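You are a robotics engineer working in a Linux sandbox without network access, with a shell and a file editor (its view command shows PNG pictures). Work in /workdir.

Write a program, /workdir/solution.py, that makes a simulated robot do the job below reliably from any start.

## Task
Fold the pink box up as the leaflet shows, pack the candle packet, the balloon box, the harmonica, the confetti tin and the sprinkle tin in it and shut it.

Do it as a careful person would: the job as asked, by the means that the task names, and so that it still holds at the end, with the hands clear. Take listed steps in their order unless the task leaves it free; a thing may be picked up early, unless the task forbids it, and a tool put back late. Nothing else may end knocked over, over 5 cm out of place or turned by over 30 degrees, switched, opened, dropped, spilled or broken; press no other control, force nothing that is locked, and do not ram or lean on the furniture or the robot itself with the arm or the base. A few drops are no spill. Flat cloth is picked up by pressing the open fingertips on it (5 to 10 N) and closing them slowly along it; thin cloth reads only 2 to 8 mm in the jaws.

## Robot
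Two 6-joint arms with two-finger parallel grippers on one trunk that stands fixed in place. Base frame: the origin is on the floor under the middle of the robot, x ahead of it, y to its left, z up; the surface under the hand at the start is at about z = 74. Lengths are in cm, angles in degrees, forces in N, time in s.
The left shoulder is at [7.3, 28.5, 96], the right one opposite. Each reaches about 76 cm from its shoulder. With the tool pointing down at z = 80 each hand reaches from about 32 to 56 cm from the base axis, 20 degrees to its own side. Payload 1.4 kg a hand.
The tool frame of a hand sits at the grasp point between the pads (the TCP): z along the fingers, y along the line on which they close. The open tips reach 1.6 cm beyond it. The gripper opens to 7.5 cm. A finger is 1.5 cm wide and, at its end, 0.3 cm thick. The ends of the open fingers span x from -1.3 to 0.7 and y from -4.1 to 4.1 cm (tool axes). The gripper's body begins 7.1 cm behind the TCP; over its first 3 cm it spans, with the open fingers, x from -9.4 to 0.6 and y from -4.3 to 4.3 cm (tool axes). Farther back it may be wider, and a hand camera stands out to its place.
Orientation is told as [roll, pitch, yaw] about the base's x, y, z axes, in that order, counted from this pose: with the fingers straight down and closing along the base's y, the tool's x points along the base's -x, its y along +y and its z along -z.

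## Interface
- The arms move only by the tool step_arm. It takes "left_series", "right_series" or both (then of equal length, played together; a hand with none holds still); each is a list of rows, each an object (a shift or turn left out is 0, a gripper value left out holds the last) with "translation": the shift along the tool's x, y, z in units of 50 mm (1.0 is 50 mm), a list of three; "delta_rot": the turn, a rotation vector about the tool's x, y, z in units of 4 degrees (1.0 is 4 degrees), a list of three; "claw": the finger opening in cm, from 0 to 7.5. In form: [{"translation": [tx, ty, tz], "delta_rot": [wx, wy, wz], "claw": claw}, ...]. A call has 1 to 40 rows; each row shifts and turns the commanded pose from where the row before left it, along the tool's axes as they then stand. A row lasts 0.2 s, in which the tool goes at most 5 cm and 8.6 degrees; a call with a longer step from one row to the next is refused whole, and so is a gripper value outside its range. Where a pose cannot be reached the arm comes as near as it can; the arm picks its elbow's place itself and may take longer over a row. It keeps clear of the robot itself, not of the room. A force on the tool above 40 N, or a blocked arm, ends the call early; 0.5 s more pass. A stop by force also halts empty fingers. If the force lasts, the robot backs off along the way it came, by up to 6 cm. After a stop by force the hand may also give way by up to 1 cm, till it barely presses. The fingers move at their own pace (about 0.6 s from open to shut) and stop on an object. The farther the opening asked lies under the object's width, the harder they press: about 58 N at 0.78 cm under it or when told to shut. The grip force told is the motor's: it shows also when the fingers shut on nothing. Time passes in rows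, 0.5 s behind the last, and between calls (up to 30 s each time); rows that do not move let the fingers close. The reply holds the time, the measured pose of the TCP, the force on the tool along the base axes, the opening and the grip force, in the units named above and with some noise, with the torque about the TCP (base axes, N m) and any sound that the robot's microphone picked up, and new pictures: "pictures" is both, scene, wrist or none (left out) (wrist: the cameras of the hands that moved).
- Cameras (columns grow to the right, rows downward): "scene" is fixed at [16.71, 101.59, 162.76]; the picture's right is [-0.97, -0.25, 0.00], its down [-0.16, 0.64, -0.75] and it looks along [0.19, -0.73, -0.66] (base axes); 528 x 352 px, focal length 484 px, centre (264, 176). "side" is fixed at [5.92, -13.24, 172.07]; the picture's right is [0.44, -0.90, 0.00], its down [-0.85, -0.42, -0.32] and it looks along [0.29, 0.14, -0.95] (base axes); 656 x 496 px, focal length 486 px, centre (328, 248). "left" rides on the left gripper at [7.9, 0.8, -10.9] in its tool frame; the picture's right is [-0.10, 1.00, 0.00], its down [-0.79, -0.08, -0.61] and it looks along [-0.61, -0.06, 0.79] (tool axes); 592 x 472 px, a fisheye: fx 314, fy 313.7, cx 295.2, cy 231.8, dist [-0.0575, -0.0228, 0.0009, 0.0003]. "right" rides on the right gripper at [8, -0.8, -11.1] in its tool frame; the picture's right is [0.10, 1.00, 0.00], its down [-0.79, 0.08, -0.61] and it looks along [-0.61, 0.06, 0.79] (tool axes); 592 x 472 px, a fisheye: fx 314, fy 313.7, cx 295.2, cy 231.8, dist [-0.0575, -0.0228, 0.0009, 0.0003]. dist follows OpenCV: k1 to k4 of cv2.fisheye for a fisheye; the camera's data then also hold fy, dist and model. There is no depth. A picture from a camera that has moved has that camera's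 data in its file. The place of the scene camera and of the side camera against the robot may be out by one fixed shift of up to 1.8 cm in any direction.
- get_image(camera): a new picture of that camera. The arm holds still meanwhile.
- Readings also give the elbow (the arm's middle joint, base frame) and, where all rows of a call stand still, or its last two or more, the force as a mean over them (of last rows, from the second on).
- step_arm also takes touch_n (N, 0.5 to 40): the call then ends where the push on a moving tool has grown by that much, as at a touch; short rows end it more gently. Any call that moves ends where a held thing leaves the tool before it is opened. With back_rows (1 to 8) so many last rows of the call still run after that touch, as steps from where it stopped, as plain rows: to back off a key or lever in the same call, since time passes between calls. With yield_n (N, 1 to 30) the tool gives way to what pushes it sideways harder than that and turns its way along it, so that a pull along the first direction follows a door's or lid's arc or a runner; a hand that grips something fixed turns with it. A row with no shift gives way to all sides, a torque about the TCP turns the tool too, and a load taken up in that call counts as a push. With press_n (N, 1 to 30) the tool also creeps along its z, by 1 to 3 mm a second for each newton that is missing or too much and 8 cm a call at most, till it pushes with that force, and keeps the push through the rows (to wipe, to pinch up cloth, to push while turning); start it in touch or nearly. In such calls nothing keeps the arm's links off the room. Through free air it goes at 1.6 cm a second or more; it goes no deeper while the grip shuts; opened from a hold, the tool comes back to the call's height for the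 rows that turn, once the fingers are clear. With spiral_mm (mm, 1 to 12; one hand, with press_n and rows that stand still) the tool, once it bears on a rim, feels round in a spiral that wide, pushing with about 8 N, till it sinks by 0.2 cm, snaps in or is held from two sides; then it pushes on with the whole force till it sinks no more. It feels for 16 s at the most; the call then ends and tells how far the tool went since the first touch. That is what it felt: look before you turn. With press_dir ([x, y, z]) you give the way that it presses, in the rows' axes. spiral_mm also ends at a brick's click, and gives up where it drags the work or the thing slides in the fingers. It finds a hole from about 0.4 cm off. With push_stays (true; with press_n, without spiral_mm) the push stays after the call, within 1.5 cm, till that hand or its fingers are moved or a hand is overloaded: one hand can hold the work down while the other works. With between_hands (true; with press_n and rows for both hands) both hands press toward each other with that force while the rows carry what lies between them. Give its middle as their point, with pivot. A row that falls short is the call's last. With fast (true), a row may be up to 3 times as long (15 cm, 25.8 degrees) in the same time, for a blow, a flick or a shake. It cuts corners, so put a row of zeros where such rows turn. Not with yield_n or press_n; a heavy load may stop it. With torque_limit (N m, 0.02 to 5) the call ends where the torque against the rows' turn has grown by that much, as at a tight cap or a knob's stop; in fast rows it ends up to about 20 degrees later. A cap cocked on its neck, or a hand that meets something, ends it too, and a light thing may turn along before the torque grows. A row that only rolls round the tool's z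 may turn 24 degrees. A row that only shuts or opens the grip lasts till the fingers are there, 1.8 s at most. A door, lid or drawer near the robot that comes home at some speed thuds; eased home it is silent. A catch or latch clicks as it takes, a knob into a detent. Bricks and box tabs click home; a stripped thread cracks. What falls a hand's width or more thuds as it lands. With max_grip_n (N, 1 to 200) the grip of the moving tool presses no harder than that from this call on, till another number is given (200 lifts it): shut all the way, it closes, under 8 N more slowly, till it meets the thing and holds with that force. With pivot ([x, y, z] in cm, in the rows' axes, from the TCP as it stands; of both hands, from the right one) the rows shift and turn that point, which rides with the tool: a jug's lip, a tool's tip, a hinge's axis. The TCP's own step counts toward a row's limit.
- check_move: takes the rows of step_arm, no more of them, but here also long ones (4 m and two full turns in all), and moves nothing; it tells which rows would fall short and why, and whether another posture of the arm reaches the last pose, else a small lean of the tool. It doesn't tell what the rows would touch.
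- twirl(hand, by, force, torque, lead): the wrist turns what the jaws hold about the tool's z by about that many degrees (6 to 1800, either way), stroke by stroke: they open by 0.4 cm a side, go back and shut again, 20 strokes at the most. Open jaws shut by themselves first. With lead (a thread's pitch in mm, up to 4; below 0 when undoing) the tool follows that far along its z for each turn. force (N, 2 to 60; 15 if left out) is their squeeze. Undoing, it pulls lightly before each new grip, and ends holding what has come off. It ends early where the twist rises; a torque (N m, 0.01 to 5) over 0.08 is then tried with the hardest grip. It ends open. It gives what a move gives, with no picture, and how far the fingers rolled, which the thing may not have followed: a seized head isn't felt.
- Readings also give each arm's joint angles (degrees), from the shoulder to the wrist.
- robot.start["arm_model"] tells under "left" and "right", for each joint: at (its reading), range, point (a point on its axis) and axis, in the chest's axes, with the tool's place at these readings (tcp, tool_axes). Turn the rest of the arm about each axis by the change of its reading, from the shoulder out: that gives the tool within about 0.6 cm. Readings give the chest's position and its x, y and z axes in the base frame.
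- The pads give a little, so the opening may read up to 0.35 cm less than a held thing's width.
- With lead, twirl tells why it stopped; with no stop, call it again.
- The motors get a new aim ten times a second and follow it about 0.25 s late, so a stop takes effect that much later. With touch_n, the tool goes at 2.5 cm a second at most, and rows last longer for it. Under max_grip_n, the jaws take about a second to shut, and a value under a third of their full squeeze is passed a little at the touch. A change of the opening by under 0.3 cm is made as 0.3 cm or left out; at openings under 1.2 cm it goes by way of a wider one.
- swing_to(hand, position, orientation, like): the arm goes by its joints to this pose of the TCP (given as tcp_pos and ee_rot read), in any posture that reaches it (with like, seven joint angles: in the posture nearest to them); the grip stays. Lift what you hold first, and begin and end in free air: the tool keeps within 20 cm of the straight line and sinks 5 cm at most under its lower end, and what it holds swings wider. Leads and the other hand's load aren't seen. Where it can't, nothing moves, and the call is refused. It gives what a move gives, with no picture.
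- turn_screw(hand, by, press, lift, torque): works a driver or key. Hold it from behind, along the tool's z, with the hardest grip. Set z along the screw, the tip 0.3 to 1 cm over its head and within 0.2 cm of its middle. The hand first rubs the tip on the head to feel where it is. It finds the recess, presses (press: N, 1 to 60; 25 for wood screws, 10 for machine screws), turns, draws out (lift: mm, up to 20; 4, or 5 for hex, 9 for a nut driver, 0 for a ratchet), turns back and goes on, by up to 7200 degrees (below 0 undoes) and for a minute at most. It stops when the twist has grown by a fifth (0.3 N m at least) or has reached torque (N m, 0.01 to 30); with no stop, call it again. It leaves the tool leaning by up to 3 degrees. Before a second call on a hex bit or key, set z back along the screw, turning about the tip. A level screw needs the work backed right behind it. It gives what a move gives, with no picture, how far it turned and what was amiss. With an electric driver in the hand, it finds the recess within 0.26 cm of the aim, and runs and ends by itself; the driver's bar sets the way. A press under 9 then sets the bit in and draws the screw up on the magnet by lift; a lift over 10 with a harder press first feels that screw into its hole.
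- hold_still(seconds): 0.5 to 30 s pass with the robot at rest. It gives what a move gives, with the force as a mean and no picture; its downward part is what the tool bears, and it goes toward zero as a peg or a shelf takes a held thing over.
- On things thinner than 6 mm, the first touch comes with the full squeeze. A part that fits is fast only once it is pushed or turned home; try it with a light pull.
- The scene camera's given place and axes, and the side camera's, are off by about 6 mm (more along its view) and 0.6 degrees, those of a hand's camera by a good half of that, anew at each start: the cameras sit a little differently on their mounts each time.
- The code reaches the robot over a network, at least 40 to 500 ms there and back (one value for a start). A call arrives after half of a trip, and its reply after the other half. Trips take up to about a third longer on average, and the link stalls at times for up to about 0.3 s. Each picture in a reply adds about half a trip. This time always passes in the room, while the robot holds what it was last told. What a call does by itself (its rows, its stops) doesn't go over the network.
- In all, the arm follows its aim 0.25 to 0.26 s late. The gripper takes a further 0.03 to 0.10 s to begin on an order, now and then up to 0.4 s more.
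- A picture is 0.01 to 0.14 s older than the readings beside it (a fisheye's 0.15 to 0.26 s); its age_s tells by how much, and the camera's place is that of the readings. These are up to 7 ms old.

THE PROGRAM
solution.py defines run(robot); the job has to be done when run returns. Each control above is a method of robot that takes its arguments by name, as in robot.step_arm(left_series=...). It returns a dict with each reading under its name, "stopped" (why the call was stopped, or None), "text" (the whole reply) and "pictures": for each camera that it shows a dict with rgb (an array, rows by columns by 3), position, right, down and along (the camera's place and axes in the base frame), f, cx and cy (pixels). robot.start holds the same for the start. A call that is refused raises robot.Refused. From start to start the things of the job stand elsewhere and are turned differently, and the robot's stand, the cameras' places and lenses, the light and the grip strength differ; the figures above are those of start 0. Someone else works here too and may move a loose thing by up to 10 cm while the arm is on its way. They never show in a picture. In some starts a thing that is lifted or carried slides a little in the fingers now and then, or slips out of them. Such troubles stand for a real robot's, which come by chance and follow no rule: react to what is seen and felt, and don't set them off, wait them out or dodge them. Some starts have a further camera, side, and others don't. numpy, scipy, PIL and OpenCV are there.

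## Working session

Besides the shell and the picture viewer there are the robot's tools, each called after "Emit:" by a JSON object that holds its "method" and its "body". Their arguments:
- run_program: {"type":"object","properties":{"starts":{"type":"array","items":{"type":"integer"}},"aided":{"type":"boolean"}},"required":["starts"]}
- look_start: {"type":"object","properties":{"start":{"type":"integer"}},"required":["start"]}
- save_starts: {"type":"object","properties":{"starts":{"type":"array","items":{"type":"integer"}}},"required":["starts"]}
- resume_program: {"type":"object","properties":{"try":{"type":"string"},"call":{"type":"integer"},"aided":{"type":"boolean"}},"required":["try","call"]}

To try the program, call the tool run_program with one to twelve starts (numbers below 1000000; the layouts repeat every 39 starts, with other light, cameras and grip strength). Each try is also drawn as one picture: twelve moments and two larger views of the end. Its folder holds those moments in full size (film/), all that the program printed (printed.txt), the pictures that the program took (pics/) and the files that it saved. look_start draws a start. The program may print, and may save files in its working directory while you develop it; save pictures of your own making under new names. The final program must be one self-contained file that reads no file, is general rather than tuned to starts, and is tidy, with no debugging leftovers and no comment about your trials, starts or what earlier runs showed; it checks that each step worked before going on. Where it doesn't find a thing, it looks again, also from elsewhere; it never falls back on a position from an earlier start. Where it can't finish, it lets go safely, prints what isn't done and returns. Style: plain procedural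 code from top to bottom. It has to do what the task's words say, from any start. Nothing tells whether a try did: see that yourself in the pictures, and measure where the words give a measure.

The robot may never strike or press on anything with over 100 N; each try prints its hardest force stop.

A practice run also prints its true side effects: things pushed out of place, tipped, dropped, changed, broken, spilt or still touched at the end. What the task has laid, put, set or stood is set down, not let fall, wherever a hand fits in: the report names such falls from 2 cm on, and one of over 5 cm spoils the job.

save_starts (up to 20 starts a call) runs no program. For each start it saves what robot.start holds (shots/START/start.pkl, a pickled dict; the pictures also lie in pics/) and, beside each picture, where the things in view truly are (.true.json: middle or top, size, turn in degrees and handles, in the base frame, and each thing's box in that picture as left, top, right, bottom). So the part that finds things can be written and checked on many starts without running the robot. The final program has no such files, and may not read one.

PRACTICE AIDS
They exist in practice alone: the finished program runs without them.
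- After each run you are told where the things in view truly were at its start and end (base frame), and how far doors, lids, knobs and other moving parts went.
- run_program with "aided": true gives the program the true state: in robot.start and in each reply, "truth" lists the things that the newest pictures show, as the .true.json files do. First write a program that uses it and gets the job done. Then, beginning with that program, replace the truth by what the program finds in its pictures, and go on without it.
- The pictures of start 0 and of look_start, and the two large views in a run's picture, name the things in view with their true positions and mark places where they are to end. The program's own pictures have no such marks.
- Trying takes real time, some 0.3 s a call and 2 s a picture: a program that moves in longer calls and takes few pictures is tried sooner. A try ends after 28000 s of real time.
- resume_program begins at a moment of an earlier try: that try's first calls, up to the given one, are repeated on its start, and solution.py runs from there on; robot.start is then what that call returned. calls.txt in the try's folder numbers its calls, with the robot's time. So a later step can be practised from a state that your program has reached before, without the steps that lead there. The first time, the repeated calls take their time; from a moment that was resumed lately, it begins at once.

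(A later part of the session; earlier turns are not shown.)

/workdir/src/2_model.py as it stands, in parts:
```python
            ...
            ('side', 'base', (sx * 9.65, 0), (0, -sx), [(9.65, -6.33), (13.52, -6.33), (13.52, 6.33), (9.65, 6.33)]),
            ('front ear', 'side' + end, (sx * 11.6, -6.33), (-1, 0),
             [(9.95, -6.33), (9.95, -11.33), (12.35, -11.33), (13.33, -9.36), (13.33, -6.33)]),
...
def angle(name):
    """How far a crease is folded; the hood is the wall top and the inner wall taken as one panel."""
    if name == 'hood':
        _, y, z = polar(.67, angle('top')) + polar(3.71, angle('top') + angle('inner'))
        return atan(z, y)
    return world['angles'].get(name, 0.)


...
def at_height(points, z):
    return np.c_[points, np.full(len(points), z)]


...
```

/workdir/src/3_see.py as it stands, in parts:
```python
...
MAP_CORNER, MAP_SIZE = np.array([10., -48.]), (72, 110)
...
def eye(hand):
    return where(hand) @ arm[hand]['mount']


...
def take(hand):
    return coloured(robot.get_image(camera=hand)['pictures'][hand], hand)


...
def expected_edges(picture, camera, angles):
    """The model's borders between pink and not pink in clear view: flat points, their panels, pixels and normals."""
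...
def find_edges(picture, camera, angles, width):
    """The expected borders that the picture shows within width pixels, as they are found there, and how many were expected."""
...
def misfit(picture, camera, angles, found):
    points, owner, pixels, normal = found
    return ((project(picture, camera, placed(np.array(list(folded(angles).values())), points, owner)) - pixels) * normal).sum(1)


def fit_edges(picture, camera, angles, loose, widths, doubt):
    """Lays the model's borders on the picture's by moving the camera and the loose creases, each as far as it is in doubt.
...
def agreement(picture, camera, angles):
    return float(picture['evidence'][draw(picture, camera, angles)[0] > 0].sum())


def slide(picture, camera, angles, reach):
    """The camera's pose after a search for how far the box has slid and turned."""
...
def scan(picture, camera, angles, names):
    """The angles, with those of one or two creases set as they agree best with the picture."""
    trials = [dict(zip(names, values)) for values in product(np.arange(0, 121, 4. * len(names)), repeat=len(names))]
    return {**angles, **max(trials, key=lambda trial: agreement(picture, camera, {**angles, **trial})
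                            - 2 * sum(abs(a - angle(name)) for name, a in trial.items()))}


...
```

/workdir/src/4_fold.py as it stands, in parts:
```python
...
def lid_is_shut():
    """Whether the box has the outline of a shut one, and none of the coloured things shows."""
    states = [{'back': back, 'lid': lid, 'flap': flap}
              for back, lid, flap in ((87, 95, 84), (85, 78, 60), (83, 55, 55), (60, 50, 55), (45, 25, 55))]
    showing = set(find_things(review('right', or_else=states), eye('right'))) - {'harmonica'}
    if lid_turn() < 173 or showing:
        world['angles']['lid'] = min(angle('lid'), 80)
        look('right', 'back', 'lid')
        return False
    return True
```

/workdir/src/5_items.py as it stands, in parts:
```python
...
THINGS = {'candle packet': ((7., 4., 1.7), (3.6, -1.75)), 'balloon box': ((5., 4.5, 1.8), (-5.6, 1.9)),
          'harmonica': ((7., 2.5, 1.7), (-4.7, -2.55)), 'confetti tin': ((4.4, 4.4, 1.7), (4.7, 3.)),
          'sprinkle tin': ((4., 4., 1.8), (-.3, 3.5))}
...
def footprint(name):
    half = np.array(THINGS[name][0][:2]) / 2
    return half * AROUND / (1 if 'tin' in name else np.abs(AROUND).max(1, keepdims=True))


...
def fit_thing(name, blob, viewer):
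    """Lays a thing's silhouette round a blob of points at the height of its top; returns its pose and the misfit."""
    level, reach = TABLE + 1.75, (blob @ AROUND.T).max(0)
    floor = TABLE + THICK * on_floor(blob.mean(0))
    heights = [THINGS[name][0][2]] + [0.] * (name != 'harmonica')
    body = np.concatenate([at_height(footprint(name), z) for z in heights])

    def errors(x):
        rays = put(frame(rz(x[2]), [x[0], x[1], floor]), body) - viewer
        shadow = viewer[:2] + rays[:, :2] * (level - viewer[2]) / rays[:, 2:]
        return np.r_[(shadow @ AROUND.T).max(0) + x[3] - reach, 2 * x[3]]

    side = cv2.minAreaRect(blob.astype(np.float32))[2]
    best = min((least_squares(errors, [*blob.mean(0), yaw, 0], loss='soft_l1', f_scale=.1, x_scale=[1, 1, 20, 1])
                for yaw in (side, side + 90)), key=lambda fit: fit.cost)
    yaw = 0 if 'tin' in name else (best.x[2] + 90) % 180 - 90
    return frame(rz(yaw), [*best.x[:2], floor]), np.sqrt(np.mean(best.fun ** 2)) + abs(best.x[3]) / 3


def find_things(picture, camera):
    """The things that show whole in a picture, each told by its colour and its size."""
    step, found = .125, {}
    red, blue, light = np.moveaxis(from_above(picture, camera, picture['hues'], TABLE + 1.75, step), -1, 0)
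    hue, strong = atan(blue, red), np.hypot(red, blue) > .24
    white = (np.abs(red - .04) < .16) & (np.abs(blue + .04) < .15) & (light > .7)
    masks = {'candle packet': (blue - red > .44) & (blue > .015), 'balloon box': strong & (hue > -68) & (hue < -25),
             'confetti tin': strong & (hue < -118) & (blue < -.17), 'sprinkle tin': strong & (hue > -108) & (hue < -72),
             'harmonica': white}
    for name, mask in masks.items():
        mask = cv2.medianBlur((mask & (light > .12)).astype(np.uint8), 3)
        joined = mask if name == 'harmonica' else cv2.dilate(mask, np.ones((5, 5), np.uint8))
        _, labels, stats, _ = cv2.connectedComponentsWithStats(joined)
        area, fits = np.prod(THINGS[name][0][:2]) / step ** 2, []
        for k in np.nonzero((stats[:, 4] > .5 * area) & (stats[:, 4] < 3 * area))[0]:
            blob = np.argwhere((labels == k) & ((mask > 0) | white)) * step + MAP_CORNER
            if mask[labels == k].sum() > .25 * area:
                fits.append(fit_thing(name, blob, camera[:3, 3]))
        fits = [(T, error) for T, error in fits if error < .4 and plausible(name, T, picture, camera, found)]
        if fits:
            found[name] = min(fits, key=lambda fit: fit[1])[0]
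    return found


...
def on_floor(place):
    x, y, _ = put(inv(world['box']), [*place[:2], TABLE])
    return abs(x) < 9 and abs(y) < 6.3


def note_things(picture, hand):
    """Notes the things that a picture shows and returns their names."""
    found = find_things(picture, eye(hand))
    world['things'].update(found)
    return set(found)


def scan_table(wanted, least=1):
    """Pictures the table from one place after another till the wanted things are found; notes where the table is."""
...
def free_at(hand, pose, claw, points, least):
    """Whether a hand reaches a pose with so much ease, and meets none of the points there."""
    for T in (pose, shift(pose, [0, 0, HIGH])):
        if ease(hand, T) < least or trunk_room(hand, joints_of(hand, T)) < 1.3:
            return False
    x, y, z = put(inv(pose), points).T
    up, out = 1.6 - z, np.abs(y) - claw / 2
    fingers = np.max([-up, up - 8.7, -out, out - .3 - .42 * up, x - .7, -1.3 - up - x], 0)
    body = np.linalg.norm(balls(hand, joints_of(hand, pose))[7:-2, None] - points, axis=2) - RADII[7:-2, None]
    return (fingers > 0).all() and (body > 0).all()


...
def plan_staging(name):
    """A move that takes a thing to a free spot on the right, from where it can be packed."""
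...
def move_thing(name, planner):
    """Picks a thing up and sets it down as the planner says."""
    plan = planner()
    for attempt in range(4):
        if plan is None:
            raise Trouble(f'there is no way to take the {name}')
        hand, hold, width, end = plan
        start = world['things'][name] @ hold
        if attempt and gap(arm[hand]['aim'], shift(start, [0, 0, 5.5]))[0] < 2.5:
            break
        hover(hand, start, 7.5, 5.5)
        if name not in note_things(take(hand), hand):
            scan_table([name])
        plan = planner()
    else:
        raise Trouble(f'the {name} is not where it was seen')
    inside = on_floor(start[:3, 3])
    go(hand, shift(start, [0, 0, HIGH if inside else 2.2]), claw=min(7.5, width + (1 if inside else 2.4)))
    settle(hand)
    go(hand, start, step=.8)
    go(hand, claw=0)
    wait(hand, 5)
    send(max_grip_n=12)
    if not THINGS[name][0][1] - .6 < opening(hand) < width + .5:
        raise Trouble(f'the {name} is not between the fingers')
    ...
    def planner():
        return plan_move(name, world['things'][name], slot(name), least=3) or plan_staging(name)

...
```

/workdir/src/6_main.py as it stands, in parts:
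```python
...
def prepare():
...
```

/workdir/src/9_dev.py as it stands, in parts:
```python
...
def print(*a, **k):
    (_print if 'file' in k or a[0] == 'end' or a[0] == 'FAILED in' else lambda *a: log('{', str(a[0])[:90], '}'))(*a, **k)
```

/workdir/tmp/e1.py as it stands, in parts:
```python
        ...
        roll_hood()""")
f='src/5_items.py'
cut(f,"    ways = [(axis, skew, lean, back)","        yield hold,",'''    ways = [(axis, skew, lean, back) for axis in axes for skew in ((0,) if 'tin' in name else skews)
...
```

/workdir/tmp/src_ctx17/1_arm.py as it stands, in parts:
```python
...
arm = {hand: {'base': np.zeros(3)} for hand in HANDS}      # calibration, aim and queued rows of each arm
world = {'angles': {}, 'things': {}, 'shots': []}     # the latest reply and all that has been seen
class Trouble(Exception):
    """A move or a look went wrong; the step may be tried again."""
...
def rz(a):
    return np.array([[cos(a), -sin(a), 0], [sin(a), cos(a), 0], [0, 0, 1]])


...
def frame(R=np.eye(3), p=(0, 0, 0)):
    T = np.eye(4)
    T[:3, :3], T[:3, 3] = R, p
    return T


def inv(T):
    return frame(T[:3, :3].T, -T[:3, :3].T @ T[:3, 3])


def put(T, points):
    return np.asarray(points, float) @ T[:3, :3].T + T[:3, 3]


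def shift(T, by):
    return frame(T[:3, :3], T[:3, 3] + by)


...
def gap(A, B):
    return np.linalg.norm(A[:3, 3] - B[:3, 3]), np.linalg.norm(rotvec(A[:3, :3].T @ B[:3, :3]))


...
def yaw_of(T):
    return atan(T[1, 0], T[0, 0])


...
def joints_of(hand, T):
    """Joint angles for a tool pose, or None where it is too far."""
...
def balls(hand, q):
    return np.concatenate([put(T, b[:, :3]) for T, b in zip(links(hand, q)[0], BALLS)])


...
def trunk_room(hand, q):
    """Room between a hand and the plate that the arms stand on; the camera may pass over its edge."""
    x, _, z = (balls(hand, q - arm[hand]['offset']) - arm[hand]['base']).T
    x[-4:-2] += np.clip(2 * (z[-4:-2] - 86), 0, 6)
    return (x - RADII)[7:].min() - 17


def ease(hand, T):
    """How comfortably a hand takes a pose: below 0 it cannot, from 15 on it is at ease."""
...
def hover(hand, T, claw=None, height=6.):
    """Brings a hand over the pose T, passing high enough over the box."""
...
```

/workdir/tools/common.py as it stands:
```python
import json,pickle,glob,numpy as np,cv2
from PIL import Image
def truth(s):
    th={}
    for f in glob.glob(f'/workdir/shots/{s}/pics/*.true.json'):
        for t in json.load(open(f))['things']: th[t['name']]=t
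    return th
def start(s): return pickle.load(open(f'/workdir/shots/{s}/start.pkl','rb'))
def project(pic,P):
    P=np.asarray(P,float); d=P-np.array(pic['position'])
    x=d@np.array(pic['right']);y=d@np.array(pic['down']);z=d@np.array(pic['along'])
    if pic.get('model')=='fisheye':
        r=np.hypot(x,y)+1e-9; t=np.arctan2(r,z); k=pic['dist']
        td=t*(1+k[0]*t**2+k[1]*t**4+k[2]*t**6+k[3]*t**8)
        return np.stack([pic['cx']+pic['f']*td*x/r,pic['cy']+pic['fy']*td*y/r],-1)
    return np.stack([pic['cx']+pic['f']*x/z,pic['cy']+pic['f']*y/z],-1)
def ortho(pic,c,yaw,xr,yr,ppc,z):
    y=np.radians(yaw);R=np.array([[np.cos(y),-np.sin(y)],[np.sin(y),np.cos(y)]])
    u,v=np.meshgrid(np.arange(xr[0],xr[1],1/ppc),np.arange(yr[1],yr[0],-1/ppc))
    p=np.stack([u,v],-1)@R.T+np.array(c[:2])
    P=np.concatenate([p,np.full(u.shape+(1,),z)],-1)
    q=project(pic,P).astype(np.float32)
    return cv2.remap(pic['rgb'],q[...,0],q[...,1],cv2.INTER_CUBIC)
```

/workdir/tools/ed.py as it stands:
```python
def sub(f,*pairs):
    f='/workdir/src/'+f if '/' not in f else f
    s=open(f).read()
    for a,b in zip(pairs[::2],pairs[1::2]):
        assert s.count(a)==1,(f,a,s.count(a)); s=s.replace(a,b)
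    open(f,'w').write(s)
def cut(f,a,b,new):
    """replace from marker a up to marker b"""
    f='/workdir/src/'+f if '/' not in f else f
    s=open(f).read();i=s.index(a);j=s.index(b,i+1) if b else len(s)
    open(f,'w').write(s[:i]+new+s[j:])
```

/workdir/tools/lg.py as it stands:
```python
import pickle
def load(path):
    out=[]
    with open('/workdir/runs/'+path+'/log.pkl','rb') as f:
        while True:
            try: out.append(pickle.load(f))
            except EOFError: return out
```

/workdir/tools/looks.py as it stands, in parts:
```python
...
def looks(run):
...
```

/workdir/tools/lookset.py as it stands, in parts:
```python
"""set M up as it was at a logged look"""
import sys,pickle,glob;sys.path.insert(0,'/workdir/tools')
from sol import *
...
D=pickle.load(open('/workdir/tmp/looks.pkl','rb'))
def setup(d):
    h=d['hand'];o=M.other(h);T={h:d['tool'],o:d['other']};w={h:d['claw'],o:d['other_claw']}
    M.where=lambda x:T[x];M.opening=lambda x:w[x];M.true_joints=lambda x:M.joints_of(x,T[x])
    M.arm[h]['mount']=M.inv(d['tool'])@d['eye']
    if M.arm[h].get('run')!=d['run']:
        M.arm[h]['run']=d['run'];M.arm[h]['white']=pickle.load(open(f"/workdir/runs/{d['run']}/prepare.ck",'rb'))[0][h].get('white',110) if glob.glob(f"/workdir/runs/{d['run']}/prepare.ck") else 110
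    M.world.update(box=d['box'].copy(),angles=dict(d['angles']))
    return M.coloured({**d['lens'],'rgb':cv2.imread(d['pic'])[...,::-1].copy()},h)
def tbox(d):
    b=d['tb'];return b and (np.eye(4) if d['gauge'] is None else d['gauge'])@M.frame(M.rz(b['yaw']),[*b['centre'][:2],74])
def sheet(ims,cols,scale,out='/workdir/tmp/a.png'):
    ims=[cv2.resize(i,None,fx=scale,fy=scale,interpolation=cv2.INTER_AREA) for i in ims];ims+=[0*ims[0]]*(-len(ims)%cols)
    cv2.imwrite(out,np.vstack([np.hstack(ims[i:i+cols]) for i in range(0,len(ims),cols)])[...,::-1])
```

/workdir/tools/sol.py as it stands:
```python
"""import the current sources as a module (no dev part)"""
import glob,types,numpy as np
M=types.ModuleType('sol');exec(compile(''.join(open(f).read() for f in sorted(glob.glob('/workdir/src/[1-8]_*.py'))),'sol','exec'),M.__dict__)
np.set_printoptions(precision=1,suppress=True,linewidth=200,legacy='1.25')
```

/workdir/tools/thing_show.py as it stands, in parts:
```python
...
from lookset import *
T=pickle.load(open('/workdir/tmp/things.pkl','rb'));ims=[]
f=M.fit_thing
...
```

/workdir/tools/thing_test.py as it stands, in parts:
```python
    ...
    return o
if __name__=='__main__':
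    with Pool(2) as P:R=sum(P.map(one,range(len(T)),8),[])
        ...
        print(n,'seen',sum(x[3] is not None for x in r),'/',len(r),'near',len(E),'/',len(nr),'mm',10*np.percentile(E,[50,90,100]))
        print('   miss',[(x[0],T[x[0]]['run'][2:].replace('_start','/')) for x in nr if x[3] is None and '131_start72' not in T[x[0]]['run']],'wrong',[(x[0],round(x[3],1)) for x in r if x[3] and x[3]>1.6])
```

```bash
cd /workdir && export OMP_NUM_THREADS=1 OPENBLAS_NUM_THREADS=1 && python - <<'EOF'
import sys; sys.path.insert(0,'/workdir/tools')
from lookset import *
import common
np.set_printoptions(precision=2)
ys=[x['centre'][1] for s in range(39) for n,x in common.truth(s).items() if n in M.THINGS]
print(sorted(ys)[:6], set(n for s in range(39) for n in common.truth(s) if 'pink' not in n))
T=pickle.load(open('tmp/things.pkl','rb'))
print({(n,T[i]['run'][9:],*np.round(x['centre'][:2])) for i in range(len(T)) for n,x in T[i]['things'].items() if n not in M.THINGS and n!='leaflet'})
for i in (263,273):
    d=T[i];p=setup(d);M.world['things']={};print(M.find_things(p,d['eye'])['harmonica'][:3,3])
ims=[]
for i in (210,222,300,346,358,371,220,290,500,600):
    d=T[i]
    if 'harmonica' not in d['things']: continue
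    p=setup(d);G=d['gauge'];x=d['things']['harmonica'];U=G@M.frame(M.rz(x['yaw']),x['centre'])
    pts=M.put(U,[(a,0,.85) for a in(-2.6,0,2.6)]+[(0,4,-.85)])
    px=M.project(p,d['eye'],pts).astype(int)
    print(i,[p['hues'][min(max(v,0),471),min(max(u,0),591)] for u,v in px])
EOF
```

```text
[-32.4, -31.6, -30.9, -30.7, -30.5, -30.4] {'candle packet', 'sprinkle tin', 'balloon box', 'confetti tin', 'harmonica'}
{('ribbon spool', '59', 75.0, -35.0)}
[ 80.59 -43.49  74.  ]
[ 80.47 -43.39  74.  ]
210 [array([-0.08, -0.04,  1.19], dtype=float32), array([-0.08, -0.05,  1.2 ], dtype=float32), array([-0.06, -0.05,  1.19], dtype=float32), array([-0.25, -0.03,  0.93], dtype=float32)]
222 [array([-0.09, -0.03,  1.21], dtype=float32), array([-0.08, -0.04,  1.22], dtype=float32), array([-0.09, -0.05,  1.17], dtype=float32), array([-0.28, -0.03,  0.91], dtype=float32)]
300 [array([-0.07, -0.04,  1.21], dtype=float32), array([-0.12, -0.04,  1.12], dtype=float32), array([-0.16, -0.03,  1.  ], dtype=float32), array([-0.26, -0.03,  0.86], dtype=float32)]
346 [array([-0.26, -0.03,  0.74], dtype=float32), array([-0.1 , -0.03,  1.19], dtype=float32), array([-0.09, -0.04,  1.23], dtype=float32), array([-0.26, -0.07,  0.68], dtype=float32)]
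358 [array([-0.23, -0.04,  0.79], dtype=float32), array([-0.1 , -0.03,  1.24], dtype=float32), array([-0.08, -0.03,  1.28], dtype=float32), array([-0.24, -0.04,  0.69], dtype=float32)]
371 [array([-0.25, -0.03,  0.75], dtype=float32), array([-0.1 , -0.04,  1.25], dtype=float32), array([-0.07, -0.04,  1.3 ], dtype=float32), array([-0.26, -0.06,  0.73], dtype=float32)]
220 [array([ 0.02, -0.08,  1.05], dtype=float32), array([-0.  , -0.07,  1.05], dtype=float32), array([-0.04, -0.08,  1.09], dtype=float32), array([-0.25, -0.06,  0.69], dtype=float32)]
290 [array([ 0.03, -0.09,  1.33], dtype=float32), array([ 0.03, -0.09,  1.31], dtype=float32), array([ 0.02, -0.09,  1.31], dtype=float32), array([-0.21, -0.06,  0.91], dtype=float32)]
500 [array([-0.01, -0.05,  1.2 ], dtype=float32), array([ 0.  , -0.05,  1.16], dtype=float32), array([ 0.  , -0.05,  1.17], dtype=float32), array([-0.22, -0.06,  0.78], dtype=float32)]
600 [array([-0.06, -0.49,  1.3 ], dtype=float32), array([-0.19, -0.03,  0.99], dtype=float32), array([-0.18, -0.03,  1.1 ], dtype=float32), array([-0.64,  0.09,  1.11], dtype=float32)]
```

```bash
cd /workdir && export OMP_NUM_THREADS=1 OPENBLAS_NUM_THREADS=1 && cat > tmp/t2.py <<'EOF'
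import sys; sys.path.insert(0,'/workdir/tools')
from lookset import *
T=pickle.load(open('tmp/things.pkl','rb'));f=M.fit_thing;R=[]
for i,d in enumerate(T):
    if 'harmonica' not in d['things'] or d['gauge'] is None: continue
    x=d['things']['harmonica'];U=d['gauge']@M.frame(M.rz(x['yaw']),x['centre'])
    if not(np.linalg.norm((U-d['tool'])[:2,3])<4 and d['claw']>7 and d['tool'][2,3]<86): continue
    p=setup(d);M.world['things']={}
    def spy(n,b,v):
        if n!='harmonica' or np.linalg.norm(b.mean(0)-U[:2,3])>2.5: return np.eye(4),9
        r=f(n,b,v);s=sorted(cv2.minAreaRect(b.astype(np.float32))[1]);R.append((i,int(d['run'][9:]),M.on_floor(U[:3,3]),s[1],s[0],r[1]));return r
    M.fit_thing=spy;M.find_things(p,d['eye'])
R=np.array(R,float);np.set_printoptions(precision=2)
for k in(0,1):print(k,np.percentile(R[R[:,2]==k][:,3:],[0,10,50,90,100],axis=0).T)
print(R[R[:,5]>.35])
EOF
python tmp/t2.py
```

```text
0 [[5.88 6.07 6.35 6.44 6.54]
 [2.09 2.2  2.32 2.46 2.56]
 [0.23 0.27 0.31 0.39 0.56]]
1 [[6.42 6.45 6.47 6.52 6.54]
 [2.16 2.17 2.23 2.31 2.34]
 [0.3  0.31 0.32 0.34 0.35]]
[[124.    46.     0.     6.19   2.24   0.37]
 [162.    51.     0.     6.2    2.24   0.36]
 [170.    51.     0.     6.23   2.19   0.37]
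 [210.    88.     0.     6.08   2.2    0.4 ]
 [222.    88.     0.     6.12   2.22   0.4 ]
 [225.    88.     0.     6.11   2.18   0.37]
 [346.    59.     0.     5.88   2.24   0.49]
 [358.    59.     0.     5.88   2.38   0.49]
 [361.    59.     0.     5.88   2.28   0.56]
 [368.    59.     0.     5.97   2.29   0.4 ]
 [371.    59.     0.     5.92   2.39   0.42]
 [374.    59.     0.     5.91   2.37   0.46]
 [381.    59.     0.     6.02   2.29   0.39]
 [456.    63.     0.     6.19   2.09   0.37]
 [506.    87.     0.     6.24   2.35   0.37]
 [657.    70.     0.     6.25   2.25   0.37]
 [759.    74.     0.     6.05   2.17   0.37]]
```

```bash
cd /workdir && export OMP_NUM_THREADS=1 OPENBLAS_NUM_THREADS=1 && python - <<'EOF'
import sys; sys.path.insert(0,'tools')
from ed import *
sub('5_items.py',"""    heights = [THINGS[name][0][2]] + [0.] * (name != 'harmonica')
    body = np.concatenate([at_height(footprint(name), z) for z in heights])
""","""    top = at_height(footprint(name), THINGS[name][0][2])
    body = top * [.91, .91, 1] if name == 'harmonica' else np.r_[top, top * [1, 1, 0]]
""",
'''"""Lays a thing's silhouette round a blob of points at the height of its top; returns its pose and the misfit."""''',
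'''"""Lays a thing's silhouette (the harmonica's cover plate) round a blob of points at its top's height; returns pose and misfit."""''',
"""    masks = {'candle packet': (blue - red > .44) & (blue > .015), 'balloon box': strong & (hue > -68) & (hue < -25),
             'confetti tin': strong & (hue < -118) & (blue < -.17), 'sprinkle tin': strong & (hue > -108) & (hue < -72),
             'harmonica': white}
""","""    masks = {'candle packet': ((blue - red > .44) & (blue > .015)) | ((blue - red > .3) & (blue > .035) & (light > .7)),
             'balloon box': strong & (hue > -68) & (hue < -25), 'confetti tin': strong & (hue < -118) & (blue < -.17),
             'sprinkle tin': strong & (hue > -108) & (hue < -72), 'harmonica': white}
""",
"""        joined = mask if name == 'harmonica' else cv2.dilate(mask, np.ones((5, 5), np.uint8))
        _, labels, stats, _ = cv2.connectedComponentsWithStats(joined)
        area, fits = np.prod(THINGS[name][0][:2]) / step ** 2, []
        for k in np.nonzero((stats[:, 4] > .5 * area) & (stats[:, 4] < 3 * area))[0]:
            blob = np.argwhere((labels == k) & ((mask > 0) | white)) * step + MAP_CORNER
            if mask[labels == k].sum() > .25 * area:
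                fits.append(fit_thing(name, blob, camera[:3, 3]))
""","""        grown = cv2.dilate(mask, np.ones((5, 5), np.uint8))
        area, fits = np.prod(THINGS[name][0][:2]) / step ** 2, []
        for joined in [mask] if name == 'harmonica' else [grown, grown | white]:
            _, labels, stats, _ = cv2.connectedComponentsWithStats(joined)
            whole = ((stats[:, :2] > 0) & (stats[:, :2] + stats[:, 2:4] < mask.shape[::-1])).all(1)
            for k in np.nonzero(whole & (stats[:, 4] > .5 * area) & (stats[:, 4] < 3 * area))[0]:
                if mask[labels == k].sum() > .25 * area:
                    blob = np.argwhere((labels == k) & ((mask > 0) | white)) * step + MAP_CORNER
                    fits.append(fit_thing(name, blob, camera[:3, 3]))
""")
EOF
sed -i "s/ and '131_start72' not in T\[x\[0\]\]\['run'\]//" tools/thing_test.py; time python tools/thing_test.py
```

```text
candle packet seen 408 / 834 near 119 / 119 mm [ 2.7  5.6 11.4]
   miss [] wrong [(153, 1.6)]
balloon box seen 388 / 834 near 84 / 86 mm [ 2.6  6.1 10.4]
   miss [(71, '9/43'), (102, '9/45')] wrong [(241, 1.6), (360, 2.0), (370, 1.8), (376, 1.9)]
harmonica seen 410 / 834 near 107 / 108 mm [ 3.8  8.3 11.1]
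   miss [(300, '0/57')] wrong [(339, 1.8), (350, 2.0), (521, 1.9)]
confetti tin seen 394 / 834 near 115 / 116 mm [ 3.2  6.3 11.6]
   miss [(15, '9/101')] wrong [(193, 1.7), (218, 1.7), (456, 2.0), (577, 1.8), (748, 1.7), (767, 1.6), (811, 1.6)]
sprinkle tin seen 355 / 834 near 107 / 109 mm [ 4.7 10.4 12.9]
   miss [(177, '9/51'), (389, '0/59')] wrong [(318, 1.7), (325, 2.0), (352, 2.0), (774, 1.6)]
real	1m36.689s
user	2m57.356s
sys	0m8.497s
```

```bash
cd /workdir && python - <<'EOF'
import sys; sys.path.insert(0,'tools')
from ed import *
cut('5_items.py',"    plan = planner()\n    for attempt in range(4):","    else:\n        raise Trouble(f'the {name} is not where","""    before = None
    for _ in range(4):
        plan = planner()
        if plan is None:
            raise Trouble(f'there is no way to take the {name}')
        hand, hold, width, end = plan
        start = world['things'][name] @ hold
        if before is None or gap(arm[hand]['aim'], shift(start, [0, 0, 5.5]))[0] > 2.5:
            hover(hand, start, 7.5, 5.5)
        if before is not None and gap(before, start)[0] < 2.5:
            break
        before = start
        if name not in note_things(take(hand), hand):
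            scan_table([name])
""")
EOF
grep -h "^CLEAR" runs/131_start67/trace.txt runs/130_start59/trace.txt | fold -w 220; cat runs/131_start67/printed.txt | head; sed -n 60,100p runs/131_start67/calls.txt | cut -c1-250 | grep -i refus; cat tools/th.py
```

```text
CLEAR_WAY 45: move_thing(balloon box) (bal0.4) (bal0.5) move_thing(sprinkle tin) (bal0.9 can0.6 spr0.3 con0.1) (bal1.1 can0.7 spr0.8) move_thing(confetti tin) (con0.2) { clearing the table: row 3 (row 3: the arm would me
et the robot's body; short by 0.8 cm and } recover move_thing(confetti tin) (con0.2) { clearing the table: row 2 (row 2: the arm would meet the robot's body; short by 0.4 cm and } recover move_thing(confetti tin) (con0.2
) { clearing the table: row 3 (row 3: the arm would meet the robot's body; short by 0.8 cm and } recover move_thing(confetti tin) (con0.2) (spr1.3 con1.1) 
CLEAR_WAY 43: move_thing(sprinkle tin) (spr0.2) (har1.1 spr0.7) move_thing(harmonica) (har0.5 bal0.3) (spr1.0) move_thing(confetti tin) (bal0.1 con0.3) { clearing the table: row 3 (row 3: the arm would meet the robot's b
ody; short by 0.8 cm and } recover move_thing(confetti tin) (bal0.1 con0.2) { clearing the table: row 3 (row 3: the arm would meet the robot's body; short by 0.7 cm and } recover move_thing(confetti tin) (bal0.0 con0.2) 
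(con1.2) move_thing(balloon box) (bal0.4) (can1.1 bal1.0 spr2.0) 
end 582 {'sL': 91, 'sR': 89, 'feL': 90, 'feR': 90, 'top': 90, 'fr': 89, 'in': 89, 'flap': 84, 'wR': 91, 'wL': 86, 'beR': 96, 'beL': 94, 'back': 85, 'lid': 92}
"""th.py RUN FROM TO thing: true place of a thing and the right fingertips per call"""
import sys,glob,pickle;sys.path.insert(0,'/workdir/tools')
from lg import load
from sol import *
run,a,b,name=sys.argv[1],int(sys.argv[2]),int(sys.argv[3]),sys.argv[4];h=(sys.argv[5:] or ['right'])[0]
ck=min((pickle.load(open(f,'rb')) for f in glob.glob(f'/workdir/runs/{run}/*.ck')),key=lambda c:abs(c[2]-a))
M.arm.update(ck[0])
for e in load(run):
    if e[0]!='call' or not a<=e[1]<=b:continue
    r=e[4];t=[x for x in r.get('truth') or [] if x['name'].startswith(name)]
    o=[e[1],e[2][:4]]+['%.1f,%.1f,%.1f/%.0f t%.0f'%(*x['centre'],x['yaw'],x['tilt']) for x in t]
    if h+'_joint angles' in r and e[2]!='get_image':
        T=M.pose_of(h,np.delete(np.array(r[h+'_joint angles']),2)+M.arm[h]['offset'])
        o+=['tips %.1f,%.1f,%.1f'%tuple(M.put(T,[0,0,1.6])),'y%.0f'%M.atan(T[1,1],T[0,1]),'w%.1f'%r[h+'_grip_width'],'F%d,%d,%d'%tuple(r[h+'_contact_force'])]
    print(*o,(r.get('stopped') or '')[22:60],r.get('heard') or '')
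```

```bash
cd /workdir && cat > tmp/t3.py <<'EOF'
import sys,glob,pickle;sys.path.insert(0,'/workdir/tools')
from lg import load
from sol import *
import os
for run in sorted(glob.glob('runs/129_*')+glob.glob('runs/13?_*')):
    run=os.path.basename(run);L=load(run);M.arm.update(pickle.load(open(f'runs/{run}/prepare.ck','rb'))[0]);prev=None
    for e in L:
        if e[0]!='call':continue
        r=e[4];o=[k for k in r if 'out of reach' in k]
        if o:
            h=o[0].split('_')[0] if o[0].split('_')[0] in M.HANDS else 'right'
            q=np.delete(np.array(r[h+'_joint angles'],float),2)
            print(run,e[1],o,r[o[0]][:150],len(e[3].get(h+'_series',[])),'\n   q',q,'tcp',r[h+'_tcp_pos'],r[h+'_ee_rot'],'room %.1f'%M.trunk_room(h,q+M.arm[h]['offset']),'before',prev[h+'_tcp_pos'],prev[h+'_ee_rot'])
            b=M.balls(h,q)-M.arm[h]['base'];k=np.argsort((b[:,0]-M.RADII)[7:])[:3]+7;print('   ',[(int(i),*np.round(b[i],1)) for i in k])
        if 'right_tcp_pos' in r: prev=r
EOF
python tmp/t3.py
```

```text
129_start105 309 ['left hand out of reach, approached as far as the arm can'] row 12 (row 12: the arm would meet the other arm; short by 0.3 cm and 0.0 degrees) 0 
   q [ 53.8  58.9  68.1  32.9 111.6  47.3] tcp [39.98, 11.16, 76.1] [1.2, -29.2, 2.3] room 7.9 before [39.98, 11.16, 76.1] [1.1, -29.2, 2.3]
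    [(18, 27.4, 10.4, 82.2), (19, 30.6, 10.5, 84.6), (9, 35.7, 10.6, 92.7)]
129_start105 351 ['left hand out of reach, approached as far as the arm can'] row 12 (row 12: the arm would meet the other arm; short by 0.7 cm and 1.0 degrees) 0 
   q [ 53.9  58.4  69.   32.4 111.4  47.9] tcp [39.77, 11.16, 76.06] [1.8, -29.0, 1.7] room 7.7 before [39.76, 11.15, 76.07] [1.7, -29.0, 1.7]
    [(18, 27.2, 10.4, 82.3), (19, 30.4, 10.5, 84.6), (9, 35.5, 10.5, 92.8)]
129_start105 384 ['left hand out of reach, approached as far as the arm can'] row 12 (row 12: the arm would meet the other arm; short by 0.5 cm and 1.0 degrees) 0 
   q [ 54.6  60.1  65.5  34.8 111.5  48.7] tcp [39.48, 11.98, 76.12] [1.6, -28.7, 1.8] room 7.5 before [39.48, 11.97, 76.13] [1.5, -28.7, 1.8]
    [(18, 27.0, 11.3, 82.3), (19, 30.3, 11.4, 84.7), (9, 35.4, 11.4, 92.8)]
129_start105 422 ['left hand out of reach, approached as far as the arm can'] row 12 (row 12: the arm would meet the other arm; short by 0.5 cm and 1.0 degrees) 0 
   q [ 53.6  57.8  70.3  31.3 111.2  47. ] tcp [39.84, 10.91, 76.08] [1.8, -29.2, 2.3] room 7.8 before [39.84, 10.91, 76.09] [1.8, -29.2, 2.3]
    [(18, 27.3, 10.0, 82.2), (19, 30.5, 10.1, 84.6), (9, 35.6, 10.2, 92.7)]
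130_start59 68 ['right hand out of reach, approached as far as the arm can'] row 3 (row 3: the arm would meet the robot's body; short by 0.8 cm and 0.0 degrees) 10 
   q [ 53.7  36.3 107.1  36.2  54.7 -93.7] tcp [23.35, 3.78, 77.66] [-3.1, -35.1, 148.5] room 1.2 before [23.42, 3.82, 79.09] [-3.1, -35.1, 148.5]
    [(13, 20.4, 1.5, 88.8), (15, 22.6, 0.2, 87.0), (11, 24.9, 2.2, 88.4)]
130_start59 81 ['right hand out of reach, approached as far as the arm can'] row 3 (row 3: the arm would meet the robot's body; short by 0.7 cm and 0.0 degrees) 10 
   q [ 53.7  36.4 107.3  35.5  54.5 -93.9] tcp [23.4, 3.96, 77.59] [-3.8, -35.3, 149.1] room 1.2 before [23.58, 3.91, 78.93] [-3.4, -35.1, 148.8]
    [(13, 20.4, 1.6, 88.7), (15, 22.6, 0.3, 86.9), (11, 24.9, 2.2, 88.3)]
131_start67 75 ['right hand out of reach, approached as far as the arm can'] row 3 (row 3: the arm would meet the robot's body; short by 0.8 cm and 0.0 degrees) 10 
   q [ 43.3  27.7 127.1  24.2  48.  -94. ] tcp [23.02, -3.11, 77.08] [-5.0, -41.8, 139.7] room 1.3 before [23.05, -3.15, 78.6] [-4.6, -41.7, 139.5]
    [(13, 20.5, -5.9, 88.2), (15, 22.3, -7.4, 86.1), (20, 23.9, -4.4, 81.8)]
131_start67 85 ['right hand out of reach, approached as far as the arm can'] row 2 (row 2: the arm would meet the robot's body; short by 0.4 cm and 0.0 degrees) 10 
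   q [ 43.6  27.6 126.7  24.5  48.  -93.6] tcp [23.03, -2.89, 77.25] [-4.9, -41.8, 139.7] room 1.3 before [23.16, -2.84, 78.41] [-5.0, -41.8, 139.7]
    [(13, 20.5, -5.7, 88.4), (15, 22.3, -7.2, 86.3), (20, 23.9, -4.2, 81.9)]
131_start67 98 ['right hand out of reach, approached as far as the arm can'] row 3 (row 3: the arm would meet the robot's body; short by 0.8 cm and 0.0 degrees) 10 
   q [ 43.6  27.1 127.3  24.1  48.  -93.4] tcp [22.96, -3.02, 77.3] [-5.0, -41.8, 139.5] room 1.2 before [23.35, -2.88, 78.59] [-5.4, -41.7, 139.7]
    [(13, 20.4, -5.8, 88.4), (15, 22.2, -7.3, 86.4), (20, 23.8, -4.3, 82.0)]
```

```bash
cd /workdir && export OMP_NUM_THREADS=1 OPENBLAS_NUM_THREADS=1 && python - <<'EOF'
import sys; sys.path.insert(0,'tools')
from ed import *
sub('5_items.py',"trunk_room(hand, joints_of(hand, T)) < 1.3:","trunk_room(hand, joints_of(hand, T)) < (2.4 if least else 1.3):")
EOF
cat > tmp/t4.py <<'EOF'
import sys,glob,pickle,time;sys.path.insert(0,'/workdir/tools')
from sol import *
for f in sorted(glob.glob('runs/129_*/prepare.ck')+glob.glob('runs/13?_*/prepare.ck')):
    a,w,n=pickle.load(open(f,'rb'));M.arm.update(a);M.world.update(w)
    for name,T in w['things'].items():
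        if T[0,3]<28:
            t=time.time();p=M.plan_staging(name)
            if p is None: print(f[5:17],name,T[:2,3],None);continue
            hand,hold,width,end=p;S=T@hold;q=M.joints_of(hand,S)
            print(f[5:17],name,T[:2,3],hand,'room %.1f ease %.1f'%(M.trunk_room(hand,q),M.ease(hand,S)),'lean %.0f head %.0f'%(np.degrees(np.arccos(-S[2,2])),M.yaw_of(S@M.frame(M.DOWN))),'%.1fs'%(time.time()-t))
EOF
python tmp/t4.py
```

```text
129_start101 candle packet [ 21.  -24.3] right room 4.0 ease 15.0 lean 28 head 15 0.1s
129_start42/ confetti tin [25.4 21.7] right room 3.5 ease 15.0 lean 20 head 75 0.0s
129_start42/ sprinkle tin [25.2  3.2] right room 3.1 ease 15.0 lean 20 head 75 0.0s
129_start48/ confetti tin [27.2 -4.6] right room 3.8 ease 15.0 lean 20 head 75 0.0s
129_start53/ harmonica [ 25.7 -11.8] right room 2.7 ease 10.2 lean 28 head 139 0.0s
130_start58/ confetti tin [24.3 -6.9] right room 2.7 ease 15.0 lean 0 head 60 0.1s
130_start59/ balloon box [25.7 -6. ] right room 3.5 ease 13.0 lean 35 head 142 0.0s
130_start59/ confetti tin [23.8  3.3] right room 3.0 ease 15.0 lean 42 head 150 0.1s
130_start61/ harmonica [24.9 -2.4] right room 3.4 ease 15.0 lean 15 head 65 0.1s
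130_start87/ confetti tin [27.2 -4.5] right room 3.8 ease 15.0 lean 20 head 75 0.0s
131_start67/ confetti tin [22.6 -3.1] right room 2.5 ease 6.9 lean 42 head 150 0.1s
131_start67/ harmonica [ 24.5 -20.2] right room 6.1 ease 15.0 lean 15 head -20 0.0s
131_start68/ harmonica [ 25.2 -13.2] right room 2.8 ease 8.0 lean 28 head 139 0.0s
131_start75/ balloon box [28.  -9.5] right room 3.9 ease 15.0 lean 20 head 108 0.0s
```

```bash
cd /workdir && export OMP_NUM_THREADS=1 OPENBLAS_NUM_THREADS=1 && cat > tmp/t5.py <<'EOF'
import sys,glob,pickle,time;sys.path.insert(0,'/workdir/tools')
from sol import *
import common
from multiprocessing import Pool
ck={}
for f in sorted(glob.glob('runs/1[23]?_*/prepare.ck')): ck[int(f.split('start')[1].split('/')[0])%39]=f
def one(s):
    a,w,n=pickle.load(open(ck.get(s,'runs/131_start64/prepare.ck'),'rb'));M.arm.update(a);M.world.update(w);o=[]
    if s not in ck:
        t=common.truth(s);b=t['pink box'];M.world['box']=M.frame(M.rz(b['yaw']),[*b['centre'][:2],74])
        M.world['things']={k:M.frame(M.rz(t[k]['yaw']),[*t[k]['centre'][:2],74]) for k in M.THINGS if k in t}
    for name,T in M.world['things'].items():
        p=M.plan_staging(name)
        if p is None: o.append((name,T[:2,3],None));continue
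        hand,hold,width,end=p;S=T@hold;q=M.joints_of(hand,S)
        if M.trunk_room(hand,q)<2.4 or M.ease(hand,S)<6 or hand=='left': o.append((name,T[:2,3],hand,round(M.trunk_room(hand,q),1),round(M.ease(hand,S),1)))
    return s,s in ck,o
with Pool(2) as P:
    for r in P.map(one,range(39)):
        if r[2] or not r[1]: print(*r)
EOF
time python tmp/t5.py
```

```text
2 False []
8 False [('sprinkle tin', array([68.5,  3.5]), 'left', 35.8, 10.1)]
11 True [('balloon box', array([71.5, -3.1]), 'right', 36.4, 2.1)]
15 False []
30 False []
31 True [('sprinkle tin', array([66.9,  2.6]), 'left', 34.5, 10.1)]
32 False []
real	0m2.568s
user	0m4.112s
sys	0m0.071s
```

```bash
cd /workdir && export OMP_NUM_THREADS=1 OPENBLAS_NUM_THREADS=1 && cat > tmp/alt2.py <<'EOF'
import sys; sys.path.insert(0,'/workdir/tools')
from lookset import *
ims=[]
def show(p,cam,ang,txt):
    im=(255*(p['rgb']/255)**.7).astype(np.uint8);im[p['clear']==0]//=2
    im=cv2.resize(im,None,fx=2,fy=2,interpolation=cv2.INTER_CUBIC)
    _,_,px,n=M.expected_edges(p,cam,ang);found,_=M.find_edges(p,cam,ang,5);e=M.misfit(p,cam,ang,found)
    for u in px:cv2.circle(im,tuple((2*u+1).astype(int)),3,(0,0,255),-1)
    for u,x,nn in zip(found[2],e,found[3]):cv2.circle(im,tuple((2*(u+x*nn)+1).astype(int)),3,(0,255,0) if abs(x)<1.5 else (255,255,0) if x>0 else (255,0,0),-1)
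    cv2.putText(im,txt,(5,30),0,1,(255,255,0),2);return im[:,:800]
for a in sys.argv[1:]:
    r,n,k=a.split(':');d=[d for d in D if d['run']==r and d['n']==int(n)][0];p=setup(d);cam=M.inv(d['box'])@d['eye']
    loose={n:.3 if n in M.LOCKED and M.angle('inner')>80 else 3 for n in M.PANELS if abs(M.angle(n))>4}
    g=([{}]+list(d['or_else']))[int(k.rstrip('n'))];an={**M.world['angles'],**g}
    s=cam if k.endswith('n') else M.slide(p,cam,an,3.2)
    c,an,_,h,m=M.fit_edges(p,s,an,loose,(8,5,3),M.DOUBT)
    print(a,'slide',(s-cam)[:3,3],'fit',(c-cam)[:3,3],'true',(M.inv(tbox(d))@d['eye']-cam)[:3,3],h,m)
    ims.append(show(p,c,an,f'{a} {h}/{m}'))
sheet(ims,len(ims),.55)
EOF
python tmp/alt2.py 131_start183:263:0 131_start183:263:0n 131_start183:263:3
```

```text
131_start183:263:0 slide [ 1.2 -0.4  0. ] fit [ 0.3 -0.6  0.1] true [ 0.2 -0.   0. ] 168 66
131_start183:263:0n slide [0. 0. 0.] fit [ 0.  -0.4  0. ] true [ 0.2 -0.   0. ] 188 38
131_start183:263:3 slide [0.6 0.3 0. ] fit [ 0.1 -0.5  0.1] true [ 0.2 -0.   0. ] 182 24
```

View /workdir/tmp/a.png

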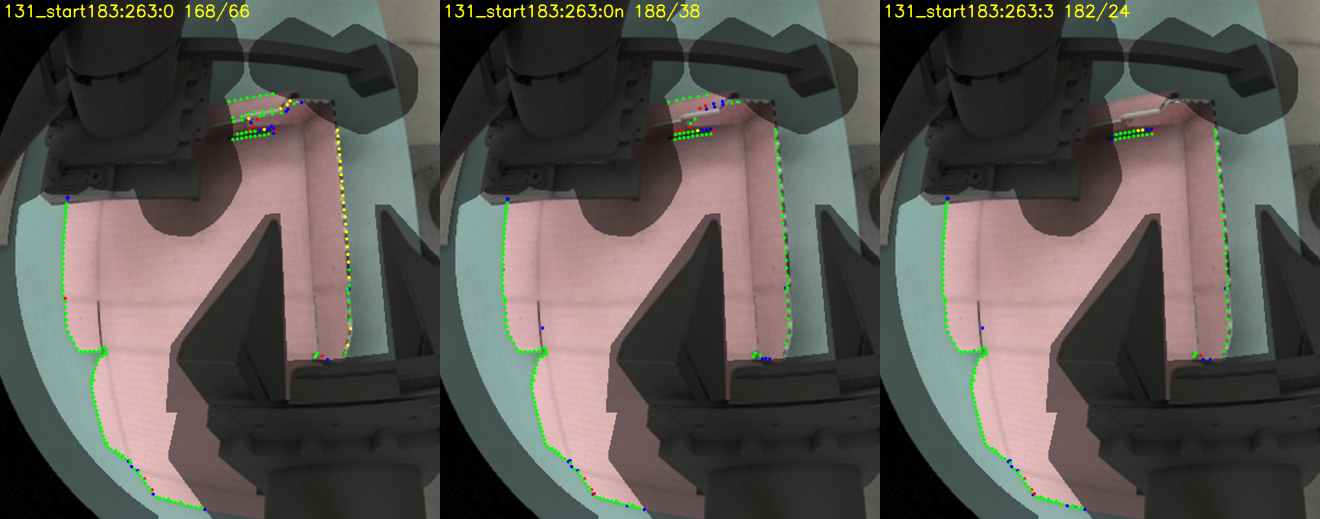

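```bash
cd /workdir && export OMP_NUM_THREADS=1 OPENBLAS_NUM_THREADS=1 && cat > tmp/fb.py <<'EOF'
"""collect, for logged looks, all candidate fits (with refits from the best camera) so that merits can be compared offline"""
import sys; sys.path.insert(0,'/workdir/tools')
from lookset import *
from multiprocessing import Pool
def one(i):
    d=D[i];p=setup(d);cam=M.inv(d['box'])@d['eye'];names=['top' if n=='hood' else n for n in d['names']];A=M.world['angles'];angle=M.angle
    loose={n:20 if n in names else .3 if n in M.LOCKED and angle('inner')>80 else 3 for n in M.PANELS if n in names or abs(angle(n))>4}
    states=[A]+[{**A,**g} for g in d['or_else']];G=list(states)
    if names: G+=[M.scan(p,cam,A,names[:2])]+[{**A,names[0]:a} for a in range(8,100,15)]
    def merit(f): return f[3]-.7*f[4]-.1*sum(abs(f[1].get(n,0)-angle(n)) for n in names)
    fits=[M.fit_edges(p,M.slide(p,cam,a,3.2),a,loose,(8,5,3),M.DOUBT) for a in G];kind=['first']*len(fits)
    c,an,*_=max(fits,key=merit)
    for n in names:
        fits.append(M.fit_edges(p,c,M.scan(p,c,an,[n]),loose,(5,3,3),M.DOUBT));kind.append('scan');c,an,*_=max(fits,key=merit)
    for a in states: fits.append(M.fit_edges(p,c,a,loose,(5,3,3),M.DOUBT));kind.append('refit')
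    B=tbox(d);tips=M.put(d['tool'],[0,0,1.6]);o=[]
    keys=set(names)|({'front','inner','lid','back'} if d['or_else'] else set())
    for k,f in zip(kind,fits):
        e=0 if B is None else np.linalg.norm((M.put(f[0]@M.inv(d['eye']),tips)-M.put(M.inv(B),tips))[:2])
        o.append(dict(kind=k,h=f[3],m=f[4],area=M.agreement(p,f[0],f[1]),dn=sum(abs(f[1].get(n,0)-angle(n)) for n in names),
            da=max(abs(f[1].get(n,0)-angle(n)) for n in M.PANELS if n not in names),e=e,ea=max([abs(f[1].get(n,0)-d['true'].get(n,0)) for n in keys]+[0])))
    return i,o
if __name__=='__main__':
    rs=np.random.RandomState(0)
    def pick(d):
        if d['run']<'129' or not d.get('real'): return False
        return bool(d['or_else']) or any(n.startswith(('wing','front ear','back')) for n in d['names']) and rs.rand()<.6 or rs.rand()<.12
    I=[i for i,d in enumerate(D) if pick(d)];print(len(I),flush=True)
    with Pool(2) as P:R=P.map(one,I,4)
    pickle.dump(R,open('tmp/fb.pkl','wb'))
EOF
time timeout 570 python tmp/fb.py
```

```text
900
real	5m54.245s
user	11m33.282s
sys	0m0.701s
```

```bash
cd /workdir && cat > tmp/fb2.py <<'EOF'
import pickle,numpy as np
R=pickle.load(open('tmp/fb.pkl','rb'));D=pickle.load(open('tmp/looks.pkl','rb'))
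def test(w,refit,stay,k=.7,show=False):
    bad=[];E=[]
    for i,o in R:
        c=[x for x in o if refit or x['kind']!='refit']
        b=max(c,key=lambda x:x['h']-k*x['m']-.1*x['dn']+w*x['area']-stay*(x['da']>20));E.append(b['e'])
        if b['ea']>18 or b['e']>1.1: bad.append(f"{D[i]['run'][1:3]}/{D[i]['run'][9:]}:{D[i]['n']}{''.join(D[i]['names'])}({b['ea']:.0f},{b['e']:.1f})")
    print(w,refit,stay,k,len(bad),np.round(np.percentile(E,[50,90,99]),2),*bad*show)
test(0,0,0,show=True)
for w in (0,.01,.02,.04,.08):
    for stay in (0,15): test(w,1,stay)
test(.02,1,15,show=True);test(.04,1,15,show=True)
EOF
python tmp/fb2.py
```

```text
0 0 0 0.7 18 [0.24 0.45 0.89] 29/101:283(16,1.1) 29/44:272(52,0.3) 29/44:278(0,2.0) 29/44:285(53,0.2) 29/44:298(54,0.1) 29/46:272(0,1.3) 29/46:562(0,1.1) 29/48:286(21,0.2) 29/48:378(43,0.4) 29/48:388(46,0.2) 29/48:407(40,0.3) 30/57:397wingL(53,0.2) 30/59:386wingL(49,0.2) 30/61:494(0,1.2) 31/183:263(39,0.5) 31/183:287(36,0.6) 31/183:316(39,0.4) 31/183:340(37,0.5)
0 1 0 0.7 14 [0.24 0.45 0.84]
0 1 15 0.7 12 [0.24 0.45 0.84]
0.01 1 0 0.7 12 [0.24 0.45 0.84]
0.01 1 15 0.7 10 [0.24 0.45 0.84]
0.02 1 0 0.7 11 [0.24 0.45 0.84]
0.02 1 15 0.7 10 [0.24 0.45 0.84]
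0.04 1 0 0.7 11 [0.24 0.45 0.82]
0.04 1 15 0.7 11 [0.24 0.45 0.82]
0.08 1 0 0.7 10 [0.24 0.44 0.82]
0.08 1 15 0.7 10 [0.24 0.44 0.82]
0.02 1 15 0.7 10 [0.24 0.45 0.84] 29/44:272(52,0.3) 29/44:278(0,2.0) 29/44:285(21,0.2) 29/44:298(54,0.1) 29/46:272(0,1.3) 29/48:286(21,0.2) 29/48:300(42,0.3) 29/48:388(46,0.2) 29/48:407(40,0.2) 30/61:494(0,1.2)
0.04 1 15 0.7 11 [0.24 0.45 0.82] 29/44:272(52,0.3) 29/44:278(0,2.0) 29/44:285(21,0.2) 29/44:298(54,0.1) 29/46:272(0,1.3) 29/48:286(21,0.2) 29/48:300(42,0.3) 29/48:378(43,0.4) 29/48:388(46,0.2) 29/48:407(40,0.2) 30/61:494(0,1.2)
```

```bash
cd /workdir && cat >> tmp/fb2.py <<'EOF'
S=lambda a:' '.join(f"{k.replace('front ear','fe')[:5]}{a.get(k,0):.0f}" for k in('front','top','inner','sideL','sideR','front earL','front earR'))
for i,o in R:
    d=D[i]
    if (d['run'],d['n']) in [('129_start44',n) for n in(272,285,298)]+[('129_start48',n) for n in(286,300,388,407)]:
        print(d['run'],d['n'],d['hand'],len(d['or_else']),'belief',S(d['angles']),'| true',S(d['true']),'|',[(round(x['h']-.7*x['m']+.02*(x['area']-o[0]['area'])),round(x['ea'])) for x in o if x['kind']=='refit'])
EOF
python tmp/fb2.py | tail -7
```

```text
129_start44 272 left 4 belief front89 top72 inner106 sideL89 sideR89 feL90 feR90 | true front52 top54 inner0 sideL56 sideR56 feL79 feR67 | [(-73, 106), (277, 52), (143, 22), (210, 4), (268, 20)]
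129_start44 285 left 4 belief front51 top42 inner52 sideL65 sideR65 feL75 feR75 | true front52 top54 inner0 sideL56 sideR56 feL79 feR67 | [(256, 53), (259, 53), (47, 22), (107, 5), (363, 21)]
129_start44 298 left 4 belief front49 top44 inner54 sideL56 sideR59 feL78 feR74 | true front52 top54 inner0 sideL56 sideR56 feL79 feR67 | [(274, 54), (261, 53), (41, 22), (112, 5), (167, 20)]
129_start48 286 left 4 belief front89 top72 inner106 sideL89 sideR89 feL90 feR90 | true front51 top14 inner73 sideL64 sideR60 feL68 feR72 | [(30, 38), (272, 21), (37, 73), (109, 73), (118, 53)]
129_start48 300 left 3 belief front87 top49 inner54 sideL53 sideR54 feL105 feR105 | true front87 top11 inner62 sideL62 sideR58 feL98 feR102 | [(69, 8), (82, 62), (91, 62), (95, 42)]
129_start48 388 left 4 belief front48 top50 inner20 sideL55 sideR58 feL61 feR61 | true front52 top14 inner63 sideL61 sideR58 feL67 feR69 | [(151, 41), (216, 12), (34, 63), (104, 63), (91, 43)]
129_start48 407 left 3 belief front87 top49 inner24 sideL53 sideR54 feL105 feR105 | true front88 top11 inner60 sideL60 sideR57 feL100 feR103 | [(117, 35), (170, 60), (179, 60), (181, 40)]
```

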